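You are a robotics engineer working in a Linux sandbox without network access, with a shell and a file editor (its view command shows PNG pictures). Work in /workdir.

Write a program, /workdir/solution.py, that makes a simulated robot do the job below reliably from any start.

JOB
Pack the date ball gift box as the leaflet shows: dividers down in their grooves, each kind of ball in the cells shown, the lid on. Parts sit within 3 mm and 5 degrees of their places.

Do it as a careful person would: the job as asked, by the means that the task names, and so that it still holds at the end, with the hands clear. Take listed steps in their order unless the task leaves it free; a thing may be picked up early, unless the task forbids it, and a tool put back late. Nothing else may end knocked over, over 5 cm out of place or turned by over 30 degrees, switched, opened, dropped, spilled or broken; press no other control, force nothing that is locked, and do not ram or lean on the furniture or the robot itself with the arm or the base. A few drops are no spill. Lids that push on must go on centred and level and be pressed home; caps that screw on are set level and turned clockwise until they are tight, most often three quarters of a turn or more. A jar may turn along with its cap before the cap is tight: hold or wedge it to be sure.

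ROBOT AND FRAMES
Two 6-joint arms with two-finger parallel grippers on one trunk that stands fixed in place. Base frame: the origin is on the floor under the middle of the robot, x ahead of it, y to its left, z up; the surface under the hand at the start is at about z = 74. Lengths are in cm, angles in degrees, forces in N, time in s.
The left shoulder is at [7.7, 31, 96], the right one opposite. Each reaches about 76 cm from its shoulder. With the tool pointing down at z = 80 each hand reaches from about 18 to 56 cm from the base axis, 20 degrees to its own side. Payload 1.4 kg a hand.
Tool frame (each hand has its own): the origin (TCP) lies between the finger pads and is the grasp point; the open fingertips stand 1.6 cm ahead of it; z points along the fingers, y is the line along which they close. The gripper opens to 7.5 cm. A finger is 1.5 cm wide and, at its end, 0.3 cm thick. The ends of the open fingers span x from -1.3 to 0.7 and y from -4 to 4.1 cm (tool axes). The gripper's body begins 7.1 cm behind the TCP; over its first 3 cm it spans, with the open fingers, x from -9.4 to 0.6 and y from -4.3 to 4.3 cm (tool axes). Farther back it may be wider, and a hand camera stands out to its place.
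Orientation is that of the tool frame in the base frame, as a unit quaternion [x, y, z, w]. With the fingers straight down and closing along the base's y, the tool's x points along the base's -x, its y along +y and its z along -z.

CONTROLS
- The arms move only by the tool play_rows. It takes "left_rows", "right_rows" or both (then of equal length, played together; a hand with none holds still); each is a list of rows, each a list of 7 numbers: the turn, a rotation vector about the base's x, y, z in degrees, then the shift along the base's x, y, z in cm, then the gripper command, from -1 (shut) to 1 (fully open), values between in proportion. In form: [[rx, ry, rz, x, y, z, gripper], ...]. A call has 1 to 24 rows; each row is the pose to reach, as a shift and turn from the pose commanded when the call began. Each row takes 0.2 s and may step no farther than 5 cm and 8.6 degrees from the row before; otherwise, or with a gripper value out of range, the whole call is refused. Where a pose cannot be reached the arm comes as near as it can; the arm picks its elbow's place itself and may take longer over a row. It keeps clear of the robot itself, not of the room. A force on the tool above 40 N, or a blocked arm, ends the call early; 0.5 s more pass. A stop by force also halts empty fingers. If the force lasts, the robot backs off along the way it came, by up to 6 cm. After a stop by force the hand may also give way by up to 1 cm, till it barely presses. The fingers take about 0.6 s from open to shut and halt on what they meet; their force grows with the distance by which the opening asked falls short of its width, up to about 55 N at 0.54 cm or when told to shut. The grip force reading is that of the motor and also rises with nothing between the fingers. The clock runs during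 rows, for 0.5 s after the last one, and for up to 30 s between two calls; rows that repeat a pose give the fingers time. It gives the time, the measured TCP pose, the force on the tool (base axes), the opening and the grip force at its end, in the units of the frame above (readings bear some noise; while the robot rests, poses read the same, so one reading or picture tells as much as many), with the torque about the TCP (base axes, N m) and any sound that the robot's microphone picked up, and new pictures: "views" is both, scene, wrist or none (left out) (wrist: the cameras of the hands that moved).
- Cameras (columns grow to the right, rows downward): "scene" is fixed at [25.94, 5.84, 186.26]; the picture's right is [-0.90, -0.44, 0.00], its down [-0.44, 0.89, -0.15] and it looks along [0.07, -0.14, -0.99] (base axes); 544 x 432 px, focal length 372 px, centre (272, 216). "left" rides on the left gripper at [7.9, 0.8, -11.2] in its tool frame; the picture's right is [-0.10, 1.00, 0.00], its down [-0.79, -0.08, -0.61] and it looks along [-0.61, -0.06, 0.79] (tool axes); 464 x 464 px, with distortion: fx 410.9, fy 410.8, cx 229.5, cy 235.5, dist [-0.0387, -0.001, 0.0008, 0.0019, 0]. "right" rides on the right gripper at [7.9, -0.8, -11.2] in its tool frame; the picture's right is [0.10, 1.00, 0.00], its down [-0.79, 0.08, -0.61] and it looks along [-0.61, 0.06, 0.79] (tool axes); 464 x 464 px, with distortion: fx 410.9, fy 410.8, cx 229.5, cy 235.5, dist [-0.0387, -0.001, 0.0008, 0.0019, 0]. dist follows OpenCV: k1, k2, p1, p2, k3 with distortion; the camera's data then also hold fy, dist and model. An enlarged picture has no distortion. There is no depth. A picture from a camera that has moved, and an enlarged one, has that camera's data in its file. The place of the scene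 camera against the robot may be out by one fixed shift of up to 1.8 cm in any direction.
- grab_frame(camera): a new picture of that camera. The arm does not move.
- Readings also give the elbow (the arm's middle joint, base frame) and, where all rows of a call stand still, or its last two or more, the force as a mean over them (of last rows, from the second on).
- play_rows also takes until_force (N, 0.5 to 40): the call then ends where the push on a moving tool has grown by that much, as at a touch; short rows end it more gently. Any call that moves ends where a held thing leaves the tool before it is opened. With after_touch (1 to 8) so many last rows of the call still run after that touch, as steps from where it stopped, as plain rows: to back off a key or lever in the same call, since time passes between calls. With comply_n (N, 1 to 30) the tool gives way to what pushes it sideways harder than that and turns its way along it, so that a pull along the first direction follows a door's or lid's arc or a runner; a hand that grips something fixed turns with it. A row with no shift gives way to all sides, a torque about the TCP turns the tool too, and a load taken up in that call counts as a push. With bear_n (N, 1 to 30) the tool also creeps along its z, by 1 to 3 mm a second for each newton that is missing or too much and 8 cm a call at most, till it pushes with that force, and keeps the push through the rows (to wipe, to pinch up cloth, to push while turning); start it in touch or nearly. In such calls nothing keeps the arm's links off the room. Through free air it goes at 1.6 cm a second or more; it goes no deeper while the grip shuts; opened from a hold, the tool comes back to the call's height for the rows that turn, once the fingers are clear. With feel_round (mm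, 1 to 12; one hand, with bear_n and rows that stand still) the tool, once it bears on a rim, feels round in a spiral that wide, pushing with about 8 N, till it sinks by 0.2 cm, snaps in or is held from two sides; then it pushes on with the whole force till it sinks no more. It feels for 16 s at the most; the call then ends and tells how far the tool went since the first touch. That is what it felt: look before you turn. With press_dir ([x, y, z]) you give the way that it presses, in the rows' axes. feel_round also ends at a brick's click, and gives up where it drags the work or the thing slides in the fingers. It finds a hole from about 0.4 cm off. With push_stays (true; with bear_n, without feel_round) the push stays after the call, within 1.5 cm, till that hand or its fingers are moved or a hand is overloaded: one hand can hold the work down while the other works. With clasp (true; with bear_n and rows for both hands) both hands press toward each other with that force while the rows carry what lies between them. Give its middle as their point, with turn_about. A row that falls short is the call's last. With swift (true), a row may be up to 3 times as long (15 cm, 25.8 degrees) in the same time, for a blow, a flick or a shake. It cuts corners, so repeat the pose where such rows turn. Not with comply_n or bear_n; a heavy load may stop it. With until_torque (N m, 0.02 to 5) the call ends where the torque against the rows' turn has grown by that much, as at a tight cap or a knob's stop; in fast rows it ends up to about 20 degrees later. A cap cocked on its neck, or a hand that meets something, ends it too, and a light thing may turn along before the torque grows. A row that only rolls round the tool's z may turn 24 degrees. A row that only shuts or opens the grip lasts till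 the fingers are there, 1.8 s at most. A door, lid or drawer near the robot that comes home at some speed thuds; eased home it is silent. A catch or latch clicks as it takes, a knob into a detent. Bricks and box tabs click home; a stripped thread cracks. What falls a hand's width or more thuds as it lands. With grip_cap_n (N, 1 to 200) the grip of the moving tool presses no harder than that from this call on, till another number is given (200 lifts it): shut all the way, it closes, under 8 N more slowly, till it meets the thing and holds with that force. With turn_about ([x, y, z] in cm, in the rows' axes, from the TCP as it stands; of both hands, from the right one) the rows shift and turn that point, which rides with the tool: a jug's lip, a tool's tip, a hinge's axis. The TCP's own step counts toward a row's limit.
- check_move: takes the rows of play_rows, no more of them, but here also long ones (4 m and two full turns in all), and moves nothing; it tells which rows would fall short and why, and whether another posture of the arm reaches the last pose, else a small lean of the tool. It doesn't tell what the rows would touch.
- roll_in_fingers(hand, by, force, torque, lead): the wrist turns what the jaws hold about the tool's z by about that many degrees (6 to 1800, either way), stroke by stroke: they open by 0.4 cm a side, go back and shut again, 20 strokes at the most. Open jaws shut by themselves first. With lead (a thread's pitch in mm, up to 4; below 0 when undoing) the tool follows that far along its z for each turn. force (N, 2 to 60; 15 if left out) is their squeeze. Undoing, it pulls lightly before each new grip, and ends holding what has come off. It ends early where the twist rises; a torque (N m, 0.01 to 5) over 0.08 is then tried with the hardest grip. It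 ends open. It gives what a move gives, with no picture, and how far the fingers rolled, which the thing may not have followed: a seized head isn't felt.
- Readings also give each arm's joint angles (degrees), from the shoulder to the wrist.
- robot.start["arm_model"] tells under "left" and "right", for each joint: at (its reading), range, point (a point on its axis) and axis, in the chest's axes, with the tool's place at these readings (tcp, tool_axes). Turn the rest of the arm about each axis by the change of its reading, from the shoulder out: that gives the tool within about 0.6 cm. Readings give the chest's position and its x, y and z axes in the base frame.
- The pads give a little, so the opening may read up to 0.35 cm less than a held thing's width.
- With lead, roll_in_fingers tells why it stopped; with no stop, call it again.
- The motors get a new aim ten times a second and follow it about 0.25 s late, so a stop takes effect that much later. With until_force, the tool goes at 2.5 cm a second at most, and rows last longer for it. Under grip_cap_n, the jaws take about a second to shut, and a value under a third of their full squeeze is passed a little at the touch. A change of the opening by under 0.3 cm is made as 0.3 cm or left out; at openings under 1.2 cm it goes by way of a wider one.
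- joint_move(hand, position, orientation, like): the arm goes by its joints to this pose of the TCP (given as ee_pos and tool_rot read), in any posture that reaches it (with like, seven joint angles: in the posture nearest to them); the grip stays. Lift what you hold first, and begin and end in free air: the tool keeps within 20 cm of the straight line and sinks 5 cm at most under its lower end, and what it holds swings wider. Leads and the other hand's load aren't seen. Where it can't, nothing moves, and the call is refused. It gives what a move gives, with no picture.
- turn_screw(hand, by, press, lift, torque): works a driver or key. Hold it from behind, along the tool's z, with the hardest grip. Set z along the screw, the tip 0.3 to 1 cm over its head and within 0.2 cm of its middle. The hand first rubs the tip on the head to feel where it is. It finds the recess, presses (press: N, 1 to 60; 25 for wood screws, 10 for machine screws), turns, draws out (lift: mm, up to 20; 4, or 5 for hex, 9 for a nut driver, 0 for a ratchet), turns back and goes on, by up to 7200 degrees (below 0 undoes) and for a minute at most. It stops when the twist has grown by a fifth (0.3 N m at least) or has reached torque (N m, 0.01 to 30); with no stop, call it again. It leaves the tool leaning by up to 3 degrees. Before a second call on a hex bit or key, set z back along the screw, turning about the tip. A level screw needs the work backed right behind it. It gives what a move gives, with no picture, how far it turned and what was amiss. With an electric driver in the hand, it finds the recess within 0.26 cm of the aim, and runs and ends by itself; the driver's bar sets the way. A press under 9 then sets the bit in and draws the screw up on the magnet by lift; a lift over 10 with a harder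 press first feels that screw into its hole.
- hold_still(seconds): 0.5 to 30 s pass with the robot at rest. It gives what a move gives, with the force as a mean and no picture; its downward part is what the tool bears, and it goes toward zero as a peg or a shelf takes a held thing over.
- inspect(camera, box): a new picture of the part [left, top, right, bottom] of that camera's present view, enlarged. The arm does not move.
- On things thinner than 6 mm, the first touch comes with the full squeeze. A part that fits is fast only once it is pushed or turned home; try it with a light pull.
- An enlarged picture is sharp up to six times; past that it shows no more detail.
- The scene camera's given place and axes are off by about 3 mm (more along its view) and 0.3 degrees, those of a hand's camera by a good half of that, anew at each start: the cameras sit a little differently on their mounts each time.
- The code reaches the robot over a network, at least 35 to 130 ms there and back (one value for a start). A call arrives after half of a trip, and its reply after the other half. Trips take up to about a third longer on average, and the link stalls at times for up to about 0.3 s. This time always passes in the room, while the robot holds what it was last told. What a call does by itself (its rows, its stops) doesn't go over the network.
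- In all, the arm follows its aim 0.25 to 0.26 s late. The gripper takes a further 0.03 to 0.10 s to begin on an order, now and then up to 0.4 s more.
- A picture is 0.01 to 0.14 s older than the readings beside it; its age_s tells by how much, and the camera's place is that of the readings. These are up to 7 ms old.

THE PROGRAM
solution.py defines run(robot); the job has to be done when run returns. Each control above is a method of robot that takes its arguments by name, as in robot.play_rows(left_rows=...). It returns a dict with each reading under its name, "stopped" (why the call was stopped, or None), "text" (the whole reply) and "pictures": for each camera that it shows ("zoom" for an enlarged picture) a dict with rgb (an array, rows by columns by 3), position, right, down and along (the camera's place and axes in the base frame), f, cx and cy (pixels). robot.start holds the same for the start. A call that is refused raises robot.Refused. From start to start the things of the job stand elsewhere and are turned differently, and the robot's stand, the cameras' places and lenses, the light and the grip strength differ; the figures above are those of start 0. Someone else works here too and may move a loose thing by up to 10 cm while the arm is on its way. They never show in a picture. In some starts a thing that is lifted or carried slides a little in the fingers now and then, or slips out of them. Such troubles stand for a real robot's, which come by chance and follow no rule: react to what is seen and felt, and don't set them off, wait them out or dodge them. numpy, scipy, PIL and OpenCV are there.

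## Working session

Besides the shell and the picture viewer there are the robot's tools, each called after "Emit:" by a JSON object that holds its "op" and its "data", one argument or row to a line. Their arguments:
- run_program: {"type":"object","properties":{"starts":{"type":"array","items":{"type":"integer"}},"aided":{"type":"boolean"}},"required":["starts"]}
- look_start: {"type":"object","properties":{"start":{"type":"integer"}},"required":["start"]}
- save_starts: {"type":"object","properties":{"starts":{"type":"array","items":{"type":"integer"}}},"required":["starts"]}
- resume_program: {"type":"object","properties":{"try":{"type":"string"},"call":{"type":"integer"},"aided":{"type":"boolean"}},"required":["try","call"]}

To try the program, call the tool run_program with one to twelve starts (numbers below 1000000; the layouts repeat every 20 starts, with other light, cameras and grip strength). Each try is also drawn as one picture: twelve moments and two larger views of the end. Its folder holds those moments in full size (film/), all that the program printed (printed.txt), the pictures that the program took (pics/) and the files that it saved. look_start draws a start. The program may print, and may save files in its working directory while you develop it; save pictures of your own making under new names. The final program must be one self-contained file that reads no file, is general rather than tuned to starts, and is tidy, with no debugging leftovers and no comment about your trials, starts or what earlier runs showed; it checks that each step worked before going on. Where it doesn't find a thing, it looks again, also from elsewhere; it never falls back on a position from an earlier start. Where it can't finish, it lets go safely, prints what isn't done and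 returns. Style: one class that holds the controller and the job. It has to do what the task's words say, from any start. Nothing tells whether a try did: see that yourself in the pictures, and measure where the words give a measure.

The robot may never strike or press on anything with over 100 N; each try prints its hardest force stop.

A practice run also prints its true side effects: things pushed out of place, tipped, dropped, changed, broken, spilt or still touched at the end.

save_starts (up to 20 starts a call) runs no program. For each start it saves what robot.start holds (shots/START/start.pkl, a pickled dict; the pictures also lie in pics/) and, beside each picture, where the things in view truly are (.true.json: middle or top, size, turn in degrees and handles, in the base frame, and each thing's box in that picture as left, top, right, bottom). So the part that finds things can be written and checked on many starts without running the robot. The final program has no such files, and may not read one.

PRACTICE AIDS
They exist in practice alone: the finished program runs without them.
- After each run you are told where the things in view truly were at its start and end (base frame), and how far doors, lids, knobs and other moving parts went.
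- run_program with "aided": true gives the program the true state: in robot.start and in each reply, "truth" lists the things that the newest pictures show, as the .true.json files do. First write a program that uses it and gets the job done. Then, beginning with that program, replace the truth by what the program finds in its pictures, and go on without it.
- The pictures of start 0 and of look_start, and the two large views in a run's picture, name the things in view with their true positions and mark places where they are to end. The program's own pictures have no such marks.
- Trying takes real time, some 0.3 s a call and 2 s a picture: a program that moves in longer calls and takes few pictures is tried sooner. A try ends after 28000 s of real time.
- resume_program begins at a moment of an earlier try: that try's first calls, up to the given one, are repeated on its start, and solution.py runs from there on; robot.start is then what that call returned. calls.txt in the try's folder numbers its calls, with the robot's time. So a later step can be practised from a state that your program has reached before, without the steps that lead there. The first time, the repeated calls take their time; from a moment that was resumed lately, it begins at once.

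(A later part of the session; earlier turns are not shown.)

```bash
cd /workdir && cat src/c_vision.py src/cc_balls.py src/d_setup.py
```

```text
# ---------------------------------------------------------------- pictures

def camera_frame(picture):
    T = np.eye(4)
    T[:3, :3] = Rot.from_matrix(np.c_[picture["right"], picture["down"], picture["along"]]).as_matrix()
    T[:3, 3] = picture["position"]
    return T


def make_view(picture, eye, hands=(), clutter=()):
    """A picture, with the body that its camera rides on, and the hands and things that may block its sight."""
    view = Bag(rgb=np.asarray(picture["rgb"], np.float32), eye=eye, hands=hands, clutter=clutter,
               dist=picture.get("dist"), f=np.array([picture["f"], picture.get("fy", picture["f"])], float),
               centre=np.array([picture["cx"], picture["cy"]]) - 0.5)
    return aimed(view)


def aimed(view):
    """Bring the camera's pose and the mask of the grippers up to date."""
    view.pose = pose_of(view.eye) @ view.eye.mount
    view.blind = np.zeros(view.rgb.shape[:2], np.uint8)
    for hand in view.hands:
        for corners in gripper_hulls(hand.width, hand is view.eye):
            pixels, depth = project(view, apply(hand.local, corners))
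            if depth.min() > 1:
                cv2.fillConvexPoly(view.blind, cv2.convexHull(pixels.astype(np.int32)), 255)
    return view


def project(view, points):
    """Pixels and depths of points given in the base frame."""
    p = (np.asarray(points, float) - view.pose[:3, 3]) @ view.pose[:3, :3]
    xy = p[..., :2] / np.maximum(p[..., 2:], 0.01)
    if view.dist is not None:
        k1, k2, p1, p2 = view.dist[:4]
        x, y = np.clip(xy[..., 0], -1.5, 1.5), np.clip(xy[..., 1], -1.5, 1.5)
        r2 = x * x + y * y
        k = 1 + k1 * r2 + k2 * r2 * r2
        xy = np.stack([x * k + 2 * p1 * x * y + p2 * (r2 + 2 * x * x),
                       y * k + 2 * p2 * x * y + p1 * (r2 + 2 * y * y)], -1)
    return xy * view.f + view.centre, p[..., 2]


def rays(view, pixels):
    xy = (np.asarray(pixels, float).reshape(-1, 2) - view.centre) / view.f
    if view.dist is not None:
        xy = cv2.undistortPoints(xy[:, None], np.eye(3), np.asarray(view.dist, float))[:, 0]
    return unit(np.c_[xy, np.ones(len(xy))] @ view.pose[:3, :3].T)


def at_height(view, pixels, z):
    eye, sight = view.pose[:3, 3], rays(view, pixels)
    return eye + sight * ((z - eye[2]) / np.minimum(sight[:, 2], -1e-3))[:, None]


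def inside(view, pixels, margin=0):
    h, w = view.rgb.shape[:2]
    return ((pixels >= margin) & (pixels <= np.array([w - 1, h - 1]) - margin)).all(-1)


def sample(image, pixels):
    flat = np.clip(pixels.reshape(-1, 2), -9, 9999).astype(np.float32)
    grid = np.vstack([flat, np.zeros((1024 - len(flat) % 1024, 2), np.float32)]).reshape(-1, 1024, 2)
    out = cv2.remap(image, grid, None, cv2.INTER_LINEAR, borderMode=cv2.BORDER_REPLICATE)
    return out.reshape((-1,) + image.shape[2:])[:len(flat)].reshape(pixels.shape[:-1] + image.shape[2:])


def tones(rgb):
    """Redness, warmth and log brightness of colours."""
    r, g, b = rgb[..., 0] + 4, rgb[..., 1] + 4, rgb[..., 2] + 4
    return np.stack([(r - g) / (r + g), (r - b) / (r + b), np.log(r + g + b)], -1)


def is_red(t):
    return (t[..., 0] > 0.3) & (t[..., 1] < t[..., 0] + 0.08)


def is_wood(t):
    return (t[..., 1] > 0.14) & (t[..., 1] > t[..., 0] + 0.06)


def cast(origin, dirs, parts):
    """What rays meet first: the distance, the stuff, and the axis of the face."""
    dist, stuff, face = np.full(len(dirs), 1e3), np.full(len(dirs), PLAIN), np.full(len(dirs), 2)
    for part in parts:
        pose, b = pose_of(part), part.shape.blocks.astype(np.float32)
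        o, d = apply(inv(pose), origin).astype(np.float32), (dirs @ pose[:3, :3]).astype(np.float32)
        d = 1 / np.where(np.abs(d) < 1e-7, 1e-7, d)
        t0, t1 = d * (b[:, :3].min(0) - o), d * (b[:, 3:6].max(0) - o)
        some = np.flatnonzero(np.minimum(t0, t1).max(1) < np.maximum(t0, t1).min(1))
        t0, t1 = (d[some].T[:, :, None] * (corner - o).T[:, None] for corner in (b[:, :3], b[:, 3:6]))
        near = np.minimum(t0, t1)
        enter = near.max(0)
        enter = np.where((enter < np.maximum(t0, t1).min(0)) & (enter > 0), enter, 1e4)
        rows, first = np.arange(len(some)), enter.argmin(1)
        hit = enter[rows, first] < dist[some]
        rows, first, some = rows[hit], first[hit], some[hit]
        dist[some], stuff[some], face[some] = enter[rows, first], b[first, 6], near[:, rows, first].argmax(0)
    return dist, stuff, face


def subset(bag, keep):
    return Bag(**{name: value[keep] for name, value in vars(bag).items()})


def edges(view, parts):
    """The edges that a view should show, and the step of tone expected across each."""
    eye, found = view.pose[:3, 3], []
    solids = parts + [thing for thing in view.clutter if not any(thing is part for part in parts)]
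    for i, part in enumerate(parts):
        s, pose = part.shape, pose_of(part)
        sight = unit(s.points - apply(inv(pose), eye))
        side = np.cross(sight, s.axes)
        facing = (sight * s.outward < 0).sum(1)
        outline = unit(side) * np.sign((side * s.outward).sum(1))[:, None]
        rounded = s.points + s.bevel[:, None] * (np.where(facing[:, None] == 1, outline, unit(s.outward)) - s.outward)
        e = Bag(sharp=apply(pose, s.points), point=apply(pose, rounded), side=unit(side) @ pose[:3, :3].T,
                along=s.axes @ pose[:3, :3].T, span=s.span, own=s.stuff, part=np.full(len(side), i))
        found.append(subset(e, (facing > 0) & (norm(side) > 0.15)))
    e = Bag(**{name: np.concatenate([vars(f)[name] for f in found]) for name in vars(found[0])})
    e.pixel, e.depth = project(view, e.point)
    e = subset(e, inside(view, e.pixel, 4) & (e.depth > 3) & (sample(view.blind, e.pixel) == 0))
    e = subset(e, cast(eye, unit(e.sharp - eye), solids)[0] > norm(e.sharp - eye) - 0.06)
    e.scale, far = view.f[0] / e.depth, norm(e.sharp - eye)
    off = e.side * np.maximum(0.04, 1.2 / e.scale)[:, None]
    (d0, s0, f0), (d1, s1, f1) = (cast(eye, unit(e.sharp + s * off - eye), solids) for s in (-1, 1))
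    seen = ((d0 < far + 0.6) & (s0 == e.own)) | ((d1 < far + 0.6) & (s1 == e.own))
    seen &= (np.minimum(d0, d1) > far - 0.6) & (s0 != BLANK) & (s1 != BLANK)
    recess = (f0 == f1) & (f0 != 2) & (s0 == WOOD) & (np.abs(d0 - d1) > 0.22)
    e.tone = np.select([(s0 == RED) != (s1 == RED), s0 != s1, (f0 != f1) | recess], [0, 1, 2], -1)
    e.sign = np.select([e.tone == 0, e.tone == 1, recess], [2 * (s1 == RED) - 1, 2 * (s1 == WOOD) - 1, np.sign(d0 - d1)],
                       1 * (f1 == 2) - 1 * (f0 == 2))
    e.stuff = np.c_[s0, s1]
    e = subset(e, seen & (e.tone >= 0))
    tangent = (project(view, e.point + 0.05 * e.along)[0] - e.pixel) / 0.05
    e.normal = unit(tangent)[:, ::-1] * [1, -1]
    e.normal *= np.sign(((project(view, e.point + 0.05 * e.side)[0] - e.pixel) * e.normal).sum(1))[:, None]
    e.half = unit(tangent) * np.minimum(0.35 * e.span * norm(tangent), 9)[:, None]
    return e


def measure(view, e, reach):
    """Up to three offsets across each edge, within reach, where the picture has the expected step."""
    r = int(np.clip(reach * np.median(e.scale), 2, 60)) + 3
    across, rows = np.arange(-r, r + 1), np.arange(len(e.pixel))
    line = e.pixel[:, None] + across[None, :, None] * e.normal[:, None]
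    colour = sample(view.rgb, line[:, :, None] + np.linspace(-1, 1, 7)[:, None] * e.half[:, None, None]).mean(2)
    slope = norm(colour[:, 2:] - colour[:, :-2])
    before, at, after = slope[:, 1:-3], slope[:, 2:-2], slope[:, 3:-1]
    t = tones(colour)
    sides = t[:, 1:-5], t[:, 5:-1]
    step = (sides[1] - sides[0])[rows, :, e.tone]
    step = np.where(e.sign[:, None] == 0, np.abs(step), step * e.sign[:, None]) / STEP_NEEDED[e.tone, None]
    good = (at > before) & (at >= after) & (at > 5) & (step > 1) & inside(view, line[:, 3:-3], 3)
    good &= sample(view.blind, line[:, 3:-3]) == 0
    for side, other, stuff in zip(sides, sides[::-1], e.stuff.T[:, :, None]):
        good &= np.select([stuff == RED, stuff == WOOD, e.tone[:, None] == 1],
                          [is_red(side), is_wood(side), side[..., 1] < 0.55 * other[..., 1]], True)
    offset = across[3:-3] + 0.5 * (before - after) / np.minimum(before - 2 * at + after, -1e-6)
    merit = np.where(good, at * np.minimum(step, 2), 0)
    best = np.argsort(-merit, axis=1)[:, :3]
    merit, offset = merit[rows[:, None], best], offset[rows[:, None], best]
    return np.where(merit > 0.3 * merit[:, :1], offset, 1e3)


def fit(views, parts, reaches, rigid=False):
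    """Move the parts and the cameras, each within its slack, till the models lie on the pictures' edges.

    With rigid, the parts that ride on the first stay as they are on it.
    Each part and view is told how many of its edge points were found, and what share of the expected ones.
    """
    free = [view.eye for view in views] + (parts[:1] if rigid else parts)
    bodies = list({id(b): b for b in free if b.slack is not None}.values())
    start = [b.local.copy() for b in bodies]
    stiff = np.diag(1 / np.concatenate([b.slack for b in bodies]) ** 2)
    for item in parts + views:
        item.found, item.share = 0, 0.0
    for reach in reaches:
        rows = []
        for k, view in enumerate(views):
            e = edges(aimed(view), parts)
            e = subset(e, (e.tone < 2) | (reach < 0.4) | ((e.span < 0.65) & (reach < 1.2)))
            if not len(e.pixel):
                continue
            offsets = measure(view, e, reach)
            lateral = ((e.pixel - view.centre) / view.f * e.normal).sum(1)
            pull = np.c_[e.normal, -lateral] * e.scale[:, None] @ view.pose[:3, :3].T
            columns = []
            for b in bodies:
                T = pose_of(b)
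                share = np.array([rides_on(p, b) for p in parts], float)[e.part] - rides_on(view.eye, b)
                twist = np.radians(1) * np.cross(e.point - T[:3, 3], pull)
                columns.append(share[:, None] * np.c_[twist @ T[:3, :3], pull @ T[:3, :3]])
            rows.append((np.hstack(columns), offsets, e.scale, e.part, np.full(len(offsets), k), e.tone))
        if not rows:
            return
        J, offsets, scale, owner, source, tone = (np.concatenate(column) for column in zip(*rows))
        drift = np.concatenate([gap(np.eye(4), inv(T) @ b.local) for b, T in zip(bodies, start)])
        x = np.zeros(len(drift))
        for shrink in (1.5, 1.2, 1.0, 0.8, 0.65, 0.5, 0.4, 0.4):
            miss = offsets - (J @ x)[:, None]
            miss = miss[np.arange(len(miss)), np.abs(miss).argmin(1)]
            weight = np.clip(1 - (miss / np.maximum(reach * shrink * scale, 1.2)) ** 2, 0, 1) ** 2
            weight /= 0.5 ** 2 + (max(0.03, 0.3 * reach) * scale) ** 2
            x = np.linalg.solve(J.T @ (J * weight[:, None]) + stiff, J.T @ (weight * (miss + J @ x)) - stiff @ drift)
        for b, step in zip(bodies, x.reshape(-1, 6)):
            b.local = b.local @ moved(np.eye(4), step)
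    counted = (tone < 2) | np.array([part.name == "box" for part in parts])[owner]
    for items, index in ((parts, owner), (views, source)):
        for i, item in enumerate(items):
            item.found = int((counted & (index == i) & (weight > 0)).sum())
            item.share = item.found / max((counted & (index == i)).sum(), 1)
    for view in views:
        aimed(view)


def step_maps(view, spread):
    """For redness and warmth and twelve directions: whether the picture has such a step close by."""
    t = tones(cv2.GaussianBlur(view.rgb, (0, 0), 0.8))
    kernel = cv2.getStructuringElement(cv2.MORPH_ELLIPSE, (2 * spread + 1,) * 2)
    maps = []
    for k, kind in enumerate((is_red(t), is_wood(t))):
        dx, dy = (cv2.Sobel(np.ascontiguousarray(t[..., k]), cv2.CV_32F, *order) for order in ((1, 0), (0, 1)))
        strength = np.clip(np.hypot(dx, dy) / (3 * STEP_NEEDED[k]) - 0.4, 0, 1)
        strength *= cv2.dilate(kind.astype(np.uint8), np.ones((5, 5), np.uint8))
        angle = np.degrees(np.arctan2(dy, dx))
        for direction in range(0, 360, 30):
            near = cv2.dilate(strength * (np.abs(wrap(angle - direction)) < 27), kernel)
            maps.append(cv2.GaussianBlur(near, (0, 0), 0.5 * spread))
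    return np.array(maps)


def seek(view, parts, span, swing, step):
    """Level poses of a group of parts, within span and swing of the first one's, that suit the outlines best."""
    pose = pose_of(parts[0])
    e = edges(aimed(view), parts)
    e = subset(e, e.tone < 2)
    if len(e.pixel) < 15:
        return []
    e = subset(e, np.unique(np.linspace(0, len(e.pixel) - 1, 140).astype(int)))
    maps = step_maps(view, int(np.clip(0.5 * step * np.median(e.scale), 1, 12)))
    shifts = np.array(list(product(np.arange(-span, span + 1e-6, step), repeat=2)))
    shifts = np.c_[shifts, np.zeros(len(shifts))]
    results = []
    for yaw in np.linspace(-swing, swing, 2 * int(swing / (4 * step)) + 3):
        about = frame(pose[:3, 3], yaw) @ frame(-pose[:3, 3])
        points = apply(about, e.point)
        tangent = project(view, apply(about, e.point + 0.05 * e.along))[0] - project(view, points)[0]
        angle = bearing((e.normal * e.sign[:, None]).T) + bearing(tangent.T) - bearing(e.half.T)
        pixel = project(view, points + shifts[:, None])[0]
        within = inside(view, pixel)
        x, y = np.moveaxis(np.where(within[..., None], pixel + 0.5, 0).astype(int), -1, 0)
        score = (maps[12 * e.tone + np.round(angle / 30).astype(int) % 12, y, x] * within).mean(1)
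        results += [(score[k], frame(shifts[k]) @ about @ pose) for k in np.argsort(-score)[:40]]
    best = []
    for score, T in sorted(results, key=lambda result: -result[0]):
        if len(best) < 3 and all(norm(T[:3, 3] - other[:3, 3]) > 1.5 for _, other in best):
            best.append((score, T))
    return best


# ---------------------------------------------------------------- balls and the leaflet's key

def edge_field(view, faint):
    """The doubled direction of the change of colour at each pixel: of length near 1 where it is more than faint."""
    colour = cv2.GaussianBlur(np.log(view.rgb + 20), (0, 0), 0.9)
    dx, dy = (cv2.Sobel(colour, cv2.CV_32F, *order, scale=1 / 8) for order in ((1, 0), (0, 1)))
    xx, xy, yy = (dx * dx).sum(2), (dx * dy).sum(2), (dy * dy).sum(2)
    return np.dstack([xx - yy, 2 * xy]) / (xx + yy + faint * np.sqrt(xx + yy) + 1e-6)[..., None]


def rings(view, centres, radii, count):
    """Pixels along spokes round these centres, which spokes are in sight, and their directions."""
    sight = unit(centres - view.pose[:3, 3])
    u, angles = unit(np.cross(sight, view.pose[:3, 0])), np.linspace(0, 2 * np.pi, count, endpoint=False)[:, None]
    spokes = np.cos(angles) * u[..., None, :] + np.sin(angles) * np.cross(sight, u)[..., None, :]
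    pixels = project(view, centres[..., None, None, :] + np.array(radii)[:, None] * spokes[..., None, :])[0]
    return pixels, (inside(view, pixels, 2) & (sample(view.blind, pixels) == 0)).all(-1), spokes


def roundness(field, pixels):
    """How well the picture's edges run round the rings, from -1 to 1 for each of their pixels."""
    tangent = unit(np.roll(pixels, 1, -3) - np.roll(pixels, -1, -3))
    (x, y), (cos, sin) = np.moveaxis(tangent, -1, 0), np.moveaxis(sample(field, pixels), -1, 0)
    return (y * y - x * x) * cos - 2 * x * y * sin


def outline(view, centre):
    """Fit a circle to the ball near this centre. Its size in the picture tells how far off it is."""
    eye, offsets, field = view.pose[:3, 3], np.linspace(-0.5, 0.5, 51), edge_field(view, 0.05)
    grid = np.array(list(product(np.linspace(-1, 1, 11), np.linspace(-1, 1, 11), np.linspace(-0.4, 0.4, 5))))
    for reach in (0.3, 0.1, 0.04):
        pixels, clear, spokes = rings(view, centre, BALL_RADIUS + offsets, 72)
        if clear.mean() < 0.45:
            return None
        match, axes = np.maximum(roundness(field, pixels)[clear], 0) ** 2, spokes[[0, 18]]
        at = np.interp(reach * (grid[:, :2] @ axes @ spokes[clear].T + grid[:, 2:]), offsets, np.arange(51))
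        best = reach * grid[np.interp(at + 51 * np.arange(len(match)), np.arange(match.size), match.ravel()).sum(1).argmax()]
        centre = eye + (centre + best[:2] @ axes - eye) * BALL_RADIUS / (BALL_RADIUS + best[2])
    pixels, clear, _ = rings(view, centre, BALL_RADIUS + np.linspace(-0.1, 0.1, 5), 72)
    if (roundness(edge_field(view, 0.004), pixels)[clear].max(1) > 0.72).sum() < 0.7 * max(clear.sum(), 36):
        return None
    return centre


def nearest_kind(tone, samples):
    """The kind whose sample this tone is most like, and how unlike it is."""
    unlike = norm((tone - samples) * (1.6, 1, 0.2))
    return int(unlike.argmin()), unlike.min()


def kind_of(view, centre):
    """Which kind a ball is, by its colour against the grey around it."""
    colour = sample(view.rgb, rings(view, centre, BALL_RADIUS * np.linspace(0.1, 1.6, 16), 72)[0])
    around = tones(colour[:, -4:].reshape(-1, 3))
    grey = np.median(around[around[:, 1] <= np.median(around[:, 1])], 0)
    return nearest_kind(tones(colour[:, :7].mean((0, 1))) - [*grey[:2], np.median(tones(view.rgb[:160])[..., 2])], BALL_TONES)[0]


def pinpoint(guess, spread, sightings):
    """A ball's centre from a guess and from (camera, centre) pairs. These tell the direction better than the range."""
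    weight = np.diag(1 / np.array(spread) ** 2)
    moment = weight @ guess
    for eye, centre in sightings:
        along = np.outer(*[unit(centre - eye)] * 2)
        more = (np.eye(3) - along) / (0.005 * norm(centre - eye)) ** 2 + along / (0.025 * norm(centre - eye)) ** 2
        weight, moment = weight + more, moment + more @ centre
    return np.linalg.solve(weight, moment)


def spot_balls(view, near=None, span=0.0):
    """The centres of the balls that lie about in a view, all or those within a span of a point."""
    height = BALL_Z if near is None else near[2]
    size = view.f[0] / norm(at_height(view, view.centre * [1, 0.5], height)[0] - view.pose[:3, 3])
    grid = np.arange(0, len(view.rgb), max(2.0, 0.2 * size))
    centres = at_height(view, np.array(list(product(grid, grid))), height)
    centres = centres[norm(centres - view.pose[:3, 3]) < 70]
    if near is not None:
        centres = centres[norm(centres - near) < span]
    pixels, clear, _ = rings(view, centres, [BALL_RADIUS], 24)
    match = roundness(cv2.GaussianBlur(edge_field(view, 0.01), (0, 0), 0.08 * size), pixels)[..., 0]
    score = (match * clear).sum(1) / np.maximum(clear.sum(1), 16)
    balls = []
    while len(score) and score.max() > 0.4:
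        balls.append(outline(view, centres[score.argmax()]))
        score[norm(centres - centres[score.argmax()]) < 2.8] = 0
    return [centre for centre in balls if centre is not None]


def read_key(view):
    """The kind of ball that the leaflet's picture from above shows in each cell, or None."""
    ink = (tones(cv2.GaussianBlur(view.rgb, (0, 0), 1))[..., 1] > 0.24).astype(np.uint8)
    ink = cv2.morphologyEx(ink, cv2.MORPH_CLOSE, np.ones((3, 3), np.uint8))
    plan = np.float32([(5.8, 15), (-5.8, 15), (5.8, -15), (-5.8, -15)])
    disc = np.array([p for p in product(np.linspace(-1, 1, 7), repeat=2) if norm(np.array(p)) <= 1])
    least, key = 0.07, None
    for contour in cv2.findContours(ink, cv2.RETR_LIST, cv2.CHAIN_APPROX_SIMPLE)[0]:
        corners = cv2.approxPolyDP(cv2.convexHull(contour), 0.03 * cv2.arcLength(contour, True), True)[:, 0]
        if len(corners) != 4 or cv2.contourArea(contour) < 1200 or not inside(view, corners, 3).all():
            continue
        sight = rays(view, corners)
        sides = np.argsort(-bearing(sight.T)).reshape(2, 2)
        order = [k for side in sides for k in side[np.argsort(-sight[side, 2])]]
        warp = cv2.getPerspectiveTransform(plan, np.float32(corners[order]))
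        cells, paper = (tones(np.median(sample(view.rgb, cv2.perspectiveTransform(np.float32(points), warp)), 1))
                        for points in (CELLS[:, None, :2] + disc, [plan * (1.5, 0.8)]))
        kinds, unlike = zip(*(nearest_kind(tone, PRINTED_TONES) for tone in cells - paper))
        if max(unlike) < least:
            least, key = max(unlike), list(kinds)
    return key

# ---------------------------------------------------------------- the robot

def sense(arm, reply):
    """Take in an arm's readings. The place of the tool is given more finely than the joint angles."""
    q = np.array(reply[arm.name + "_joint angles"])[JOINTS]
    T, J, _ = forward(arm, q)
    arm.q = q + np.linalg.pinv(J[3:]) @ (reply[arm.name + "_ee_pos"] - T[:3, 3])
    arm.read = forward(arm, arm.q)[0]
    arm.hand.local, arm.hand.width = true_pose(arm, arm.read), reply[arm.name + "_grip_width"]


def make_arm(start, name):
    model, picture = start["arm_model"][name], start["pictures"][name]
    chest, tool = frame(start["chest position"]), frame(model["tcp"])
    chest[:3, :3] = np.array(start["chest axes"]).T
    tool[:3, :3] = Rot.from_matrix(np.array(model["tool_axes"]).T).as_matrix()
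    axes, points, zero, limits = (np.array(model[key], float)[JOINTS] for key in ("axis", "point", "at", "range"))
    arm = Bag(name=name, chest=chest, tool=tool, axes=unit(axes), points=points, zero=zero, limits=limits,
              base=apply(chest, points[0]), hand=body(name, None, None, slack=HAND_SLACK), opening=FULL_OPENING,
              adrift=False, sag=np.zeros(6), drag=JOINT_DRAG, site="park", bias=np.zeros(6), biases={})
    sense(arm, start)
    arm.hand.mount = inv(arm.read) @ camera_frame(picture)
    arm.command, arm.lens = arm.read, make_view(picture, arm.hand)
    return arm
```

```bash
cd /workdir && cat src/e_arms.py
```

```text
class Packer:
    """The controller and the job."""

    def __init__(self, robot):
        self.robot = robot
        self.left, self.right = self.arms = [make_arm(robot.start, name) for name in ("left", "right")]
        self.box = body("box", box_shape(), frame((38, -5, TABLE_Z)), slack=RESTING_SLACK)
        self.lid = body("lid", lid_shape(), frame((55, -5, TABLE_Z + LID_REST)), slack=RESTING_SLACK)
        self.rack = body("rack", rack_shape(), frame((39, -28, TABLE_Z)), slack=RESTING_SLACK)
        self.dividers = [body("short divider" if k else "long divider", divider_shape(k == 0),
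                              frame((0, -k * RACK_PITCH, RACK_TOP)), self.rack, RACKED_SLACK) for k in range(6)]
        self.balls, self.vacated, self.key = [], [], None

    # ------------------------------------------------------------ moving

    def other(self, arm):
        return self.left if arm is self.right else self.right

    def note(self, reply):
        for arm in self.arms:
            sense(arm, reply)
        return reply

    def play(self, arm, poses, **options):
        """Command these poses, a row each. Tells whether they were played to the end."""
        while len(poses):
            rows = [[*map(float, gap(arm.command, T)), 2 * arm.opening / FULL_OPENING - 1] for T in poses[:24]]
            reply = self.note(self.robot.play_rows(**{arm.name + "_rows": rows}, views="none", **options))
            arm.command, poses = poses[:24][-1], poses[24:]
            if reply["stopped"] or "out of reach" in reply["text"]:
                arm.command, arm.adrift = arm.read, True
                return False
        return True

    def grip(self, arm, opening, force=200):
        arm.opening = opening
        self.play(arm, [arm.command] * (8 if force < 8 else 3), grip_cap_n=force)

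    def drive(self, arm, path, free):
        """Take the joints along a path. Each is led by its dead band, which free moves measure."""
        heading, turning_point, commands = np.zeros(6), arm.q, []
        for last, q in zip([arm.q, *path], path):
            onward = np.where(np.abs(q - last) > 0.015, np.sign(q - last), heading)
            heading, turning_point = onward, np.where(onward != heading, last, turning_point)
            commands.append(q + arm.sag + heading * arm.drag)
        poses = [forward(arm, q)[0] for q in commands + [commands[-1]] * 2]
        if not self.play(arm, paced(arm.command, poses)):
            return False
        error = path[-1] - arm.q
        if free and arm.adrift:
            arm.command, arm.adrift = forward(arm, commands[-1] - error)[0], False
        elif free and np.abs(error).max() < 1.8:
            telling = (heading * (arm.q - turning_point) > 0.08) | (heading * error > 0)
            error = np.clip(error, -0.7, 0.7) * telling
            arm.sag = 0.98 * arm.sag + 0.3 * error
            arm.drag = np.clip(arm.drag + 0.2 * heading * error, 0.1, 1.8)
        return True

    def move(self, arm, goals, pace=2.5, free=True):
        """Straight lines through these poses of the hand, easing in at the last."""
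        poses, last = [], arm.read
        for goal in goals:
            goal = read_pose(arm, goal)
            step = gap(last, goal)
            n = int(max(norm(step[3:]), norm(step[:3]) / 2.2) / pace) + 1
            poses += [moved(last, step * k / n) for k in range(1, n + 1)]
            last = goal
        poses[-1:] = [moved(last, -step / n * share) for share in (0.5, 0.2, 0.07, 0)]
        path = [arm.q]
        for T in poses:
            path.append(inverse(arm, T, path[-1])[0])
        return self.drive(arm, path[1:], free)

    def shift_joints(self, arm, step, free=True):
        """A small move of some joints. Those that have too short a way take a run-up; the shoulder ends sinking."""
        goal, heading = arm.q + step, np.sign(step)
        heading[SHOULDER] = abs(heading[SHOULDER])
        back = step - heading * np.maximum(heading * step, JOINT_RUN_UP)
        if np.abs(back).max() > 0.01:
            self.drive(arm, [arm.q + back], free)
        run = heading * np.maximum(heading * (goal - arm.q), 0)
        return self.drive(arm, [arm.q + run * (1 - left ** 2) for left in np.linspace(1, 0, 8)[1:]], free)

    def sink(self, arm, angle):
        """Lower the hand by the shoulder alone, pushing a little harder where it stops short."""
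        goal = arm.q[SHOULDER] + angle
        for extra in (0, 0.3, 0.7):
            if arm.q[SHOULDER] < goal - 0.25:
                self.shift_joints(arm, np.eye(6)[SHOULDER] * (goal + extra - arm.q[SHOULDER]), False)

    def nudge(self, arm, goal, points, free=True):
        """A fine move that brings these points of the hand where the goal has them, with as few joints as will do."""
        J, now = forward(arm, arm.q)[1], apply(arm.hand.local, points)
        effect = np.vstack([J[3:] + np.radians(1) * np.cross(J[:3].T, r).T for r in now - arm.hand.local[:3, 3]])
        weight = np.r_[np.tile([1, 1, 0.5], len(now)), [0.03] * 3]
        effect = np.vstack([effect, J[:3]]) * weight[:, None]
        wanted = np.r_[(apply(goal, points) - now).ravel(), gap(arm.hand.local, goal)[:3]] * weight
        options = []
        for used in product((0, 1), repeat=6):
            step = np.linalg.lstsq(effect * used, wanted, rcond=None)[0] * used
            scatter = ((effect * used * (JOINT_SCATTER + 0.04 * np.abs(step))) ** 2).sum()
            options.append((norm(effect @ step - wanted) ** 2 + 0.7 * scatter, step))
        return self.shift_joints(arm, min(options[1:], key=lambda option: option[0])[1], free)

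    def bear(self, arm, force, point):
        """Push straight down at a point: each joint is led by as much as its share of the load bends it."""
        J = forward(arm, arm.q)[1]
        lever = (point - arm.hand.local[:3, 3]) / 100
        torques = np.degrees(J[3:].T @ -UP) / 100 + J[:3].T @ np.cross(lever, -UP)
        lead = np.degrees(force * torques / JOINT_STIFFNESS)
        start, goal = inverse(arm, arm.command, arm.q, -5)[0], arm.q + arm.sag + lead
        return self.play(arm, paced(arm.command, [forward(arm, q)[0] for q in np.linspace(start, goal, 5)[[1, 2, 3, 4, 4, 4]]]))

    def relax(self, arm):
        return self.bear(arm, 0, arm.hand.local[:3, 3])

    def travel(self, arm, goal, site, height=88.0):
        """Rise, cross to another site at a safe height, and sink to the goal."""
        hand = arm.hand.local
        up = read_pose(arm, raised(hand, max(0, height - hand[2, 3])))
        arm.site, arm.bias = site, arm.biases.get(site, arm.bias)
        arm.hand.local = true_pose(arm, arm.read)
        return self.move(arm, [true_pose(arm, up), raised(goal, max(0, height - goal[2, 3])), goal], 3.0)

    def park(self, arm):
        side = 1 if arm is self.left else -1
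        self.travel(arm, tool_frame((25, 52 * side, 100)), "park", 98)

    def miss(self, arm, goal):
        """How far the arm falls short of a pose."""
        return inverse(arm, read_pose(arm, goal), rest_angles(arm, goal), 4.0)[1]

    def clearance(self, arm, goal, other_goal):
        """The gap between the arms when this one is at its goal and the other at the other."""
        (a, ra), (b, rb) = (arm_spheres(one, inverse(one, T, rest_angles(one, T))[0])
                            for one, T in ((arm, goal), (self.other(arm), other_goal)))
        return (norm(a[:, None] - b) - ra[:, None] - rb).min()

    def strain(self, arm, poses, bend=95):
        """How ill these poses suit an arm: 100 and more is out of reach, and a stretched elbow is set less exactly."""
        reached = [inverse(arm, read_pose(arm, T), rest_angles(arm, T), 4.0) for T in poses]
        return max(100 + miss if miss > 0.3 else max(0, bend - q[ELBOW]) for q, miss in reached)

    # ------------------------------------------------------------ looking

    def view_of(self, arm, picture):
        arm.read = camera_frame(picture) @ inv(arm.hand.mount)
        arm.q, arm.hand.local = inverse(arm, arm.read, arm.q, -5)[0], true_pose(arm, arm.read)
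        hands = [a.hand for a in self.arms]
        held = [part for part in self.dividers + [self.lid] if any(part.parent is hand for hand in hands)]
        return make_view(picture, arm.hand, hands, held + [ball for ball in self.balls if ball.parent is not None])

    def snap(self, arm):
        return self.view_of(arm, self.robot.grab_frame(camera=arm.name)["pictures"][arm.name])

    def zoom(self, arm, points, margin=1.5):
        """An enlarged picture of these points, with a margin in cm."""
        camera = aimed(arm.lens)
        pixels, depth = project(camera, points)
        half = min(np.ptp(pixels, axis=0).max() / 2 + margin * camera.f[0] / depth.min(), 231)
        middle = np.clip((pixels.min(0) + pixels.max(0)) / 2, half, 463 - half)
        reply = self.robot.inspect(camera=arm.name, box=[int(v) for v in np.r_[middle - half, middle + half]])
        return self.view_of(arm, reply["pictures"]["zoom"])

    def with_load(self, part):
        """A part and the dividers that stand in it."""
        return [part] + [d for d in self.dividers if d.parent is part]

    def settle(self, views, parts, reaches=(1.0, 0.5, 0.25, 0.15), least=0.55):
        """Fit models to pictures. Where all of them are well matched, learn from that where the hands are."""
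        bodies = parts + [view.eye for view in views]
        before = [b.local for b in bodies]
        fit(views, parts, reaches)
        if any(view.share < least or view.found < 25 for view in views):
            for b, local in zip(bodies, before):
                b.local = local
            return False
        for arm in self.arms:
            if any(view.eye is arm.hand for view in views):
                arm.bias = arm.biases[arm.site] = swing(arm, arm.read).T @ gap(arm.read, arm.hand.local)
        return True

    def recognise(self, arm, part, afar=False):
        """Find a part in the hand's picture. From close by a small offset is the hand's error, a large one a moved part."""
        view, parts, expected = self.snap(arm), self.with_load(part), part.local
        hand, doubt = arm.hand.local, 0 if afar else 2.0 if arm.site in arm.biases else 6.0
        for span, turn_by, step in [(20, 30, 1.0)] if afar else [(5, 6, 0.7), (13, 35, 1.0)]:
            share, relative = 0, None
            for _, pose in seek(aimed(view), parts, span, turn_by, step):
                part.local = pose
                fit([view], parts, (1.6, 1.0, 0.5, 0.25), rigid=True)
                if view.share > share and view.found > 40:
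                    share, relative = view.share, inv(arm.hand.local) @ part.local
                part.local, arm.hand.local = expected, hand
            if share > 0.6:
                level = np.r_[np.degrees(np.cross((hand @ relative)[:3, 2], UP)), 0, 0, 0]
                seen = moved(hand, level) @ relative
                if norm(seen[:2, 3] - expected[:2, 3]) > doubt or abs(yaw_of(seen) - yaw_of(expected)) > 1 + 1.5 * doubt:
                    part.local = frame((*seen[:2, 3], expected[2, 3]), yaw_of(seen))
                arm.hand.local = part.local @ inv(relative)
                if self.settle([view], parts, (0.3, 0.15)):
                    part.seen = True
                    return True
                part.local, arm.hand.local = expected, hand
        return False

    def outlook(self, arm, target, angles, others=()):
        """The first pose, of (bearing, elevation, range), that sees the target, clear of the other hand's poses."""
        options = []
        for heading, elevation, distance in angles:
            T = viewpoint(arm, target, heading, elevation, distance)
            crowding = max([0] + [ARM_GAP - self.clearance(arm, T, other) for other in others])
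            options.append((max(self.miss(arm, T) - 0.3, 0) + crowding, T))
            if options[-1][0] == 0:
                break
        return min(options, key=lambda option: option[0])[1]

    def face(self, arm, target, site, elevation, distance):
        """Turn the hand's camera on a target, from straight behind it if the arm reaches that."""
        radial = bearing(target - arm.base)
        angles = [(share * radial, elevation - less, distance - less / 4) for less in (0, 8, 16) for share in (0, 0.5, 1)]
        self.travel(arm, self.outlook(arm, target, angles), site)

    def find(self, arm, part, centre=(0, 0, 2)):
        """Look at a whole part from close by, so that the hand knows where it is. If need be, search from afar first."""
        for shift in [None] * part.seen + [(0, 0, 0), (0, -13, 0), (0, 13, 0), (-8, 0, 0), (8, 0, 0)]:
            if shift:
                guess, part.local = part.local, frame(shift) @ part.local
                self.face(arm, apply(part.local, centre), "afar", 50, 46)
                if not self.recognise(arm, part, True):
                    part.local = guess
                    continue
            self.face(arm, apply(part.local, centre), part.name, 60, 35)
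            if self.recognise(arm, part):
                return
        raise RuntimeError(f"the {part.name} was not found")
```

```bash
cd /workdir && cat src/f_job.py
```

```text
    # ------------------------------------------------------------ setting a part into or onto the box

    def offset(self, part, place):
        """How far the key points of a part are from where this place on the box has them, in the place's axes."""
        return apply(inv(self.box.local @ place) @ pose_of(part), part.shape.ends) - part.shape.ends

    def watch(self, arm, part, coarse=False):
        """Both cameras look at the box and at the part that the hand holds over it."""
        is_ball, ends = part.kind is not None, apply(pose_of(part), part.shape.ends)
        views = [self.snap(arm), self.zoom(self.other(arm), ends, 9 if is_ball else 3.5)]
        reaches = (1.6, 1.0, 0.5, 0.25, 0.15) if coarse else (0.6, 0.3, 0.15)
        if not is_ball:
            return self.settle(views, self.with_load(self.box) + [part], reaches) and part.share > 0.45
        if not self.settle(views, self.with_load(self.box), reaches):
            return False
        centre = pose_of(part)[:3, 3]
        sightings = [(view.pose[:3, 3], outline(view, centre)) for view in views]
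        centre = pinpoint(centre, (0.3, 0.3, 0.3), [sighting for sighting in sightings if sighting[1] is not None])
        part.local[:3, 3] = apply(inv(arm.hand.local), centre)
        return sightings[0][1] is not None

    def station(self, arm, over, target, bearings):
        """Bring the other hand to where it sees a point of the box from the side, clear of the arm's pose over it."""
        watcher, stands = self.other(arm), ((35, 36), (42, 38), (35, 42), (42, 46))
        angles = [(yaw_of(self.box.local) + a, rise, far) for a in bearings for rise, far in stands]
        others = [raised(self.box.local @ over, height) for height in (-1, 6)]
        goal = self.outlook(watcher, apply(self.box.local, target), angles, others)
        if norm(gap(watcher.hand.local, goal)[3:]) > 1.5:
            self.travel(watcher, goal, "watch")

    def bring(self, arm, part, entry, target, bearings):
        """Carry a part over its entry, till both cameras have it and the box in sight."""
        for attempt in range(4):
            over = raised(entry, 2.5) @ inv(part.local)
            if attempt:
                self.park(arm)
                self.find(self.other(arm), self.box)
                self.station(arm, raised(over, -2.5), target, np.roll(bearings, 1 - attempt))
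            before = self.box.local
            self.travel(arm, before @ over, "box", (before @ over)[2, 3] + 1.5)
            if not self.holds(arm):
                return False
            if self.other(arm).site != "watch":
                self.station(arm, raised(over, -2.5), target, bearings)
            seen = self.recognise(self.other(arm), self.box)
            if seen and norm(gap(before, self.box.local)[3:]) < 1.5 and self.watch(arm, part, True):
                return True
        return False

    def holds(self, arm):
        return arm.hand.width > 0.1

    def landing(self, arm, part, entry):
        """The shoulder turn that lowers a held part to the height of entry, and its offsets from entry there."""
        before, hand = self.offset(part, entry), arm.hand.local
        arm.hand.local = moved(hand, forward(arm, arm.q)[1][:, SHOULDER])
        rate = self.offset(part, entry) - before
        arm.hand.local = hand
        angle = -before[:, 2].mean() / rate[:, 2].mean()
        return angle, before + angle * rate

    def line_up(self, arm, part, entry, tolerance):
        """Nudge a part till the shoulder alone would lower it into its entry. The last word is the cameras'."""
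        seen = True
        for patience in range(24):
            angle, error = self.landing(arm, part, entry)
            if not (0.2 < angle < 1.2 and (np.abs(error) < tolerance * (1 + 0.07 * patience)).all()):
                swing_down = forward(arm, arm.q)[1][:, SHOULDER]
                goal = moved(self.box.local @ entry @ inv(part.local), swing_down * 0.5 / swing_down[5])
                seen = False
                if not self.nudge(arm, goal, apply(part.local, part.shape.ends)):
                    break
            elif seen:
                return True
            elif not (seen := self.watch(arm, part)):
                break
        return False

    def enter(self, arm, part, entry, tolerance, depth):
        """Line a part up just over its entry and lower it, again and again till all its ends are in."""
        for _ in range(8):
            if not self.line_up(arm, part, entry, np.array(tolerance)):
                return False
            per_cm = -1 / forward(arm, arm.q)[1][5, SHOULDER]
            self.sink(arm, self.landing(arm, part, entry)[0] + depth * per_cm)
            if not self.watch(arm, part):
                return False
            heights = self.offset(part, entry)[:, 2]
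            if heights.max() < -0.12:
                return True
            self.drive(arm, [arm.q - np.eye(6)[SHOULDER] * (0.5 - heights.mean()) * per_cm * k / 3 for k in (1, 2, 3)], True)
            if not self.watch(arm, part):
                return False
        return False

    def press(self, arm, part, place, point):
        """Push a part down, harder and harder till it is home, then take the push off."""
        for force in range(6, 35, 4):
            pushed = self.bear(arm, force, apply(pose_of(part), point))
            if not pushed or not self.watch(arm, part) or self.offset(part, place)[:, 2].max() < 0.12:
                break
        self.relax(arm)

    # ------------------------------------------------------------ dividers

    def pinch(self, arm, part, grasp, opening, parts):
        """Close the fingers on a part, steering by the parts that the camera sees there."""
        arm.opening = opening
        for height in (3.5, 0):
            self.move(arm, [raised(pose_of(part) @ grasp, height)])
            if not self.settle([self.snap(arm)], parts, least=0.45) or part.share < 0.5:
                break
        else:
            self.grip(arm, 0)
            if self.holds(arm):
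                return True
            self.grip(arm, opening)
        self.move(arm, [raised(arm.hand.local, 4)])
        return False

    def take_divider(self, divider, grasp):
        """Take a divider by its faces where it stands in the rack or the box. They turn it into line with the pads."""
        if not self.pinch(self.right, divider, grasp, 2.2, self.with_load(divider.parent)):
            return False
        attach(divider, self.right.hand, PINCHED_SLACK)
        held = inv(divider.local)
        divider.local = inv(tool_frame(held[:3, 3] * [1, 0, 1], 0, np.degrees(np.arctan2(held[0, 2], -held[2, 2]))))
        return True

    def set_divider(self, k):
        arm, divider = self.right, self.dividers[k]
        place = frame((0, PITCH * (k - 3), FLOOR)) if k else frame((0, 0, FLOOR), 90)
        entry, target = raised(place, CARD_HEIGHT - 0.05), apply(place, (0 if k else 4, 0, 3))
        bearings = (-70, -55, -40) if k else (-25, -40, -10)
        grasps = [tip_frame((-PITCH / 2, 0, CARD_HEIGHT - 1.15), 0, tilt) for tilt in range(0, 36, 5)]
        costs = [self.strain(arm, [raised(self.box.local @ place @ grasp, h) for h in (2, 5)]) for grasp in grasps]
        grasp = grasps[np.argmin(costs + 2.5 * np.arange(len(costs)))]
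        for attempt in range(4):
            self.find(arm, self.rack, (0, -2.5 * RACK_PITCH, 2))
            self.station(arm, entry @ grasp, target, bearings)
            if self.take_divider(divider, grasp):
                break
        else:
            raise RuntimeError(f"the {divider.name} could not be taken from the rack")
        self.move(arm, [raised(arm.hand.local, 4)])
        for attempt in range(4):
            if not self.bring(arm, divider, entry, target, bearings):
                raise RuntimeError(f"the {divider.name} was lost on the way")
            if self.enter(arm, divider, entry, (0.05, 0.08, 0.15), 0.45):
                break
        else:
            raise RuntimeError(f"the {divider.name} did not find its grooves")
        for attempt in range(3):
            self.press(arm, divider, place, (0, 0, 0))
            self.grip(arm, 1.4)
            attach(divider, self.box, GROOVED_SLACK)
            divider.local[:2, 3] = place[:2, 3]
            self.move(arm, [raised(arm.hand.local, 5)])
            self.settle([self.snap(arm), self.snap(self.left)], self.with_load(self.box), (0.6, 0.3, 0.15))
            if divider.share > 0.5 and self.offset(divider, place)[:, 2].max() < 0.2:
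                divider.local, divider.slack = place, SEATED_SLACK
                return
            if not self.take_divider(divider, grasp):
                break
        raise RuntimeError(f"the {divider.name} is not down in its grooves")
```

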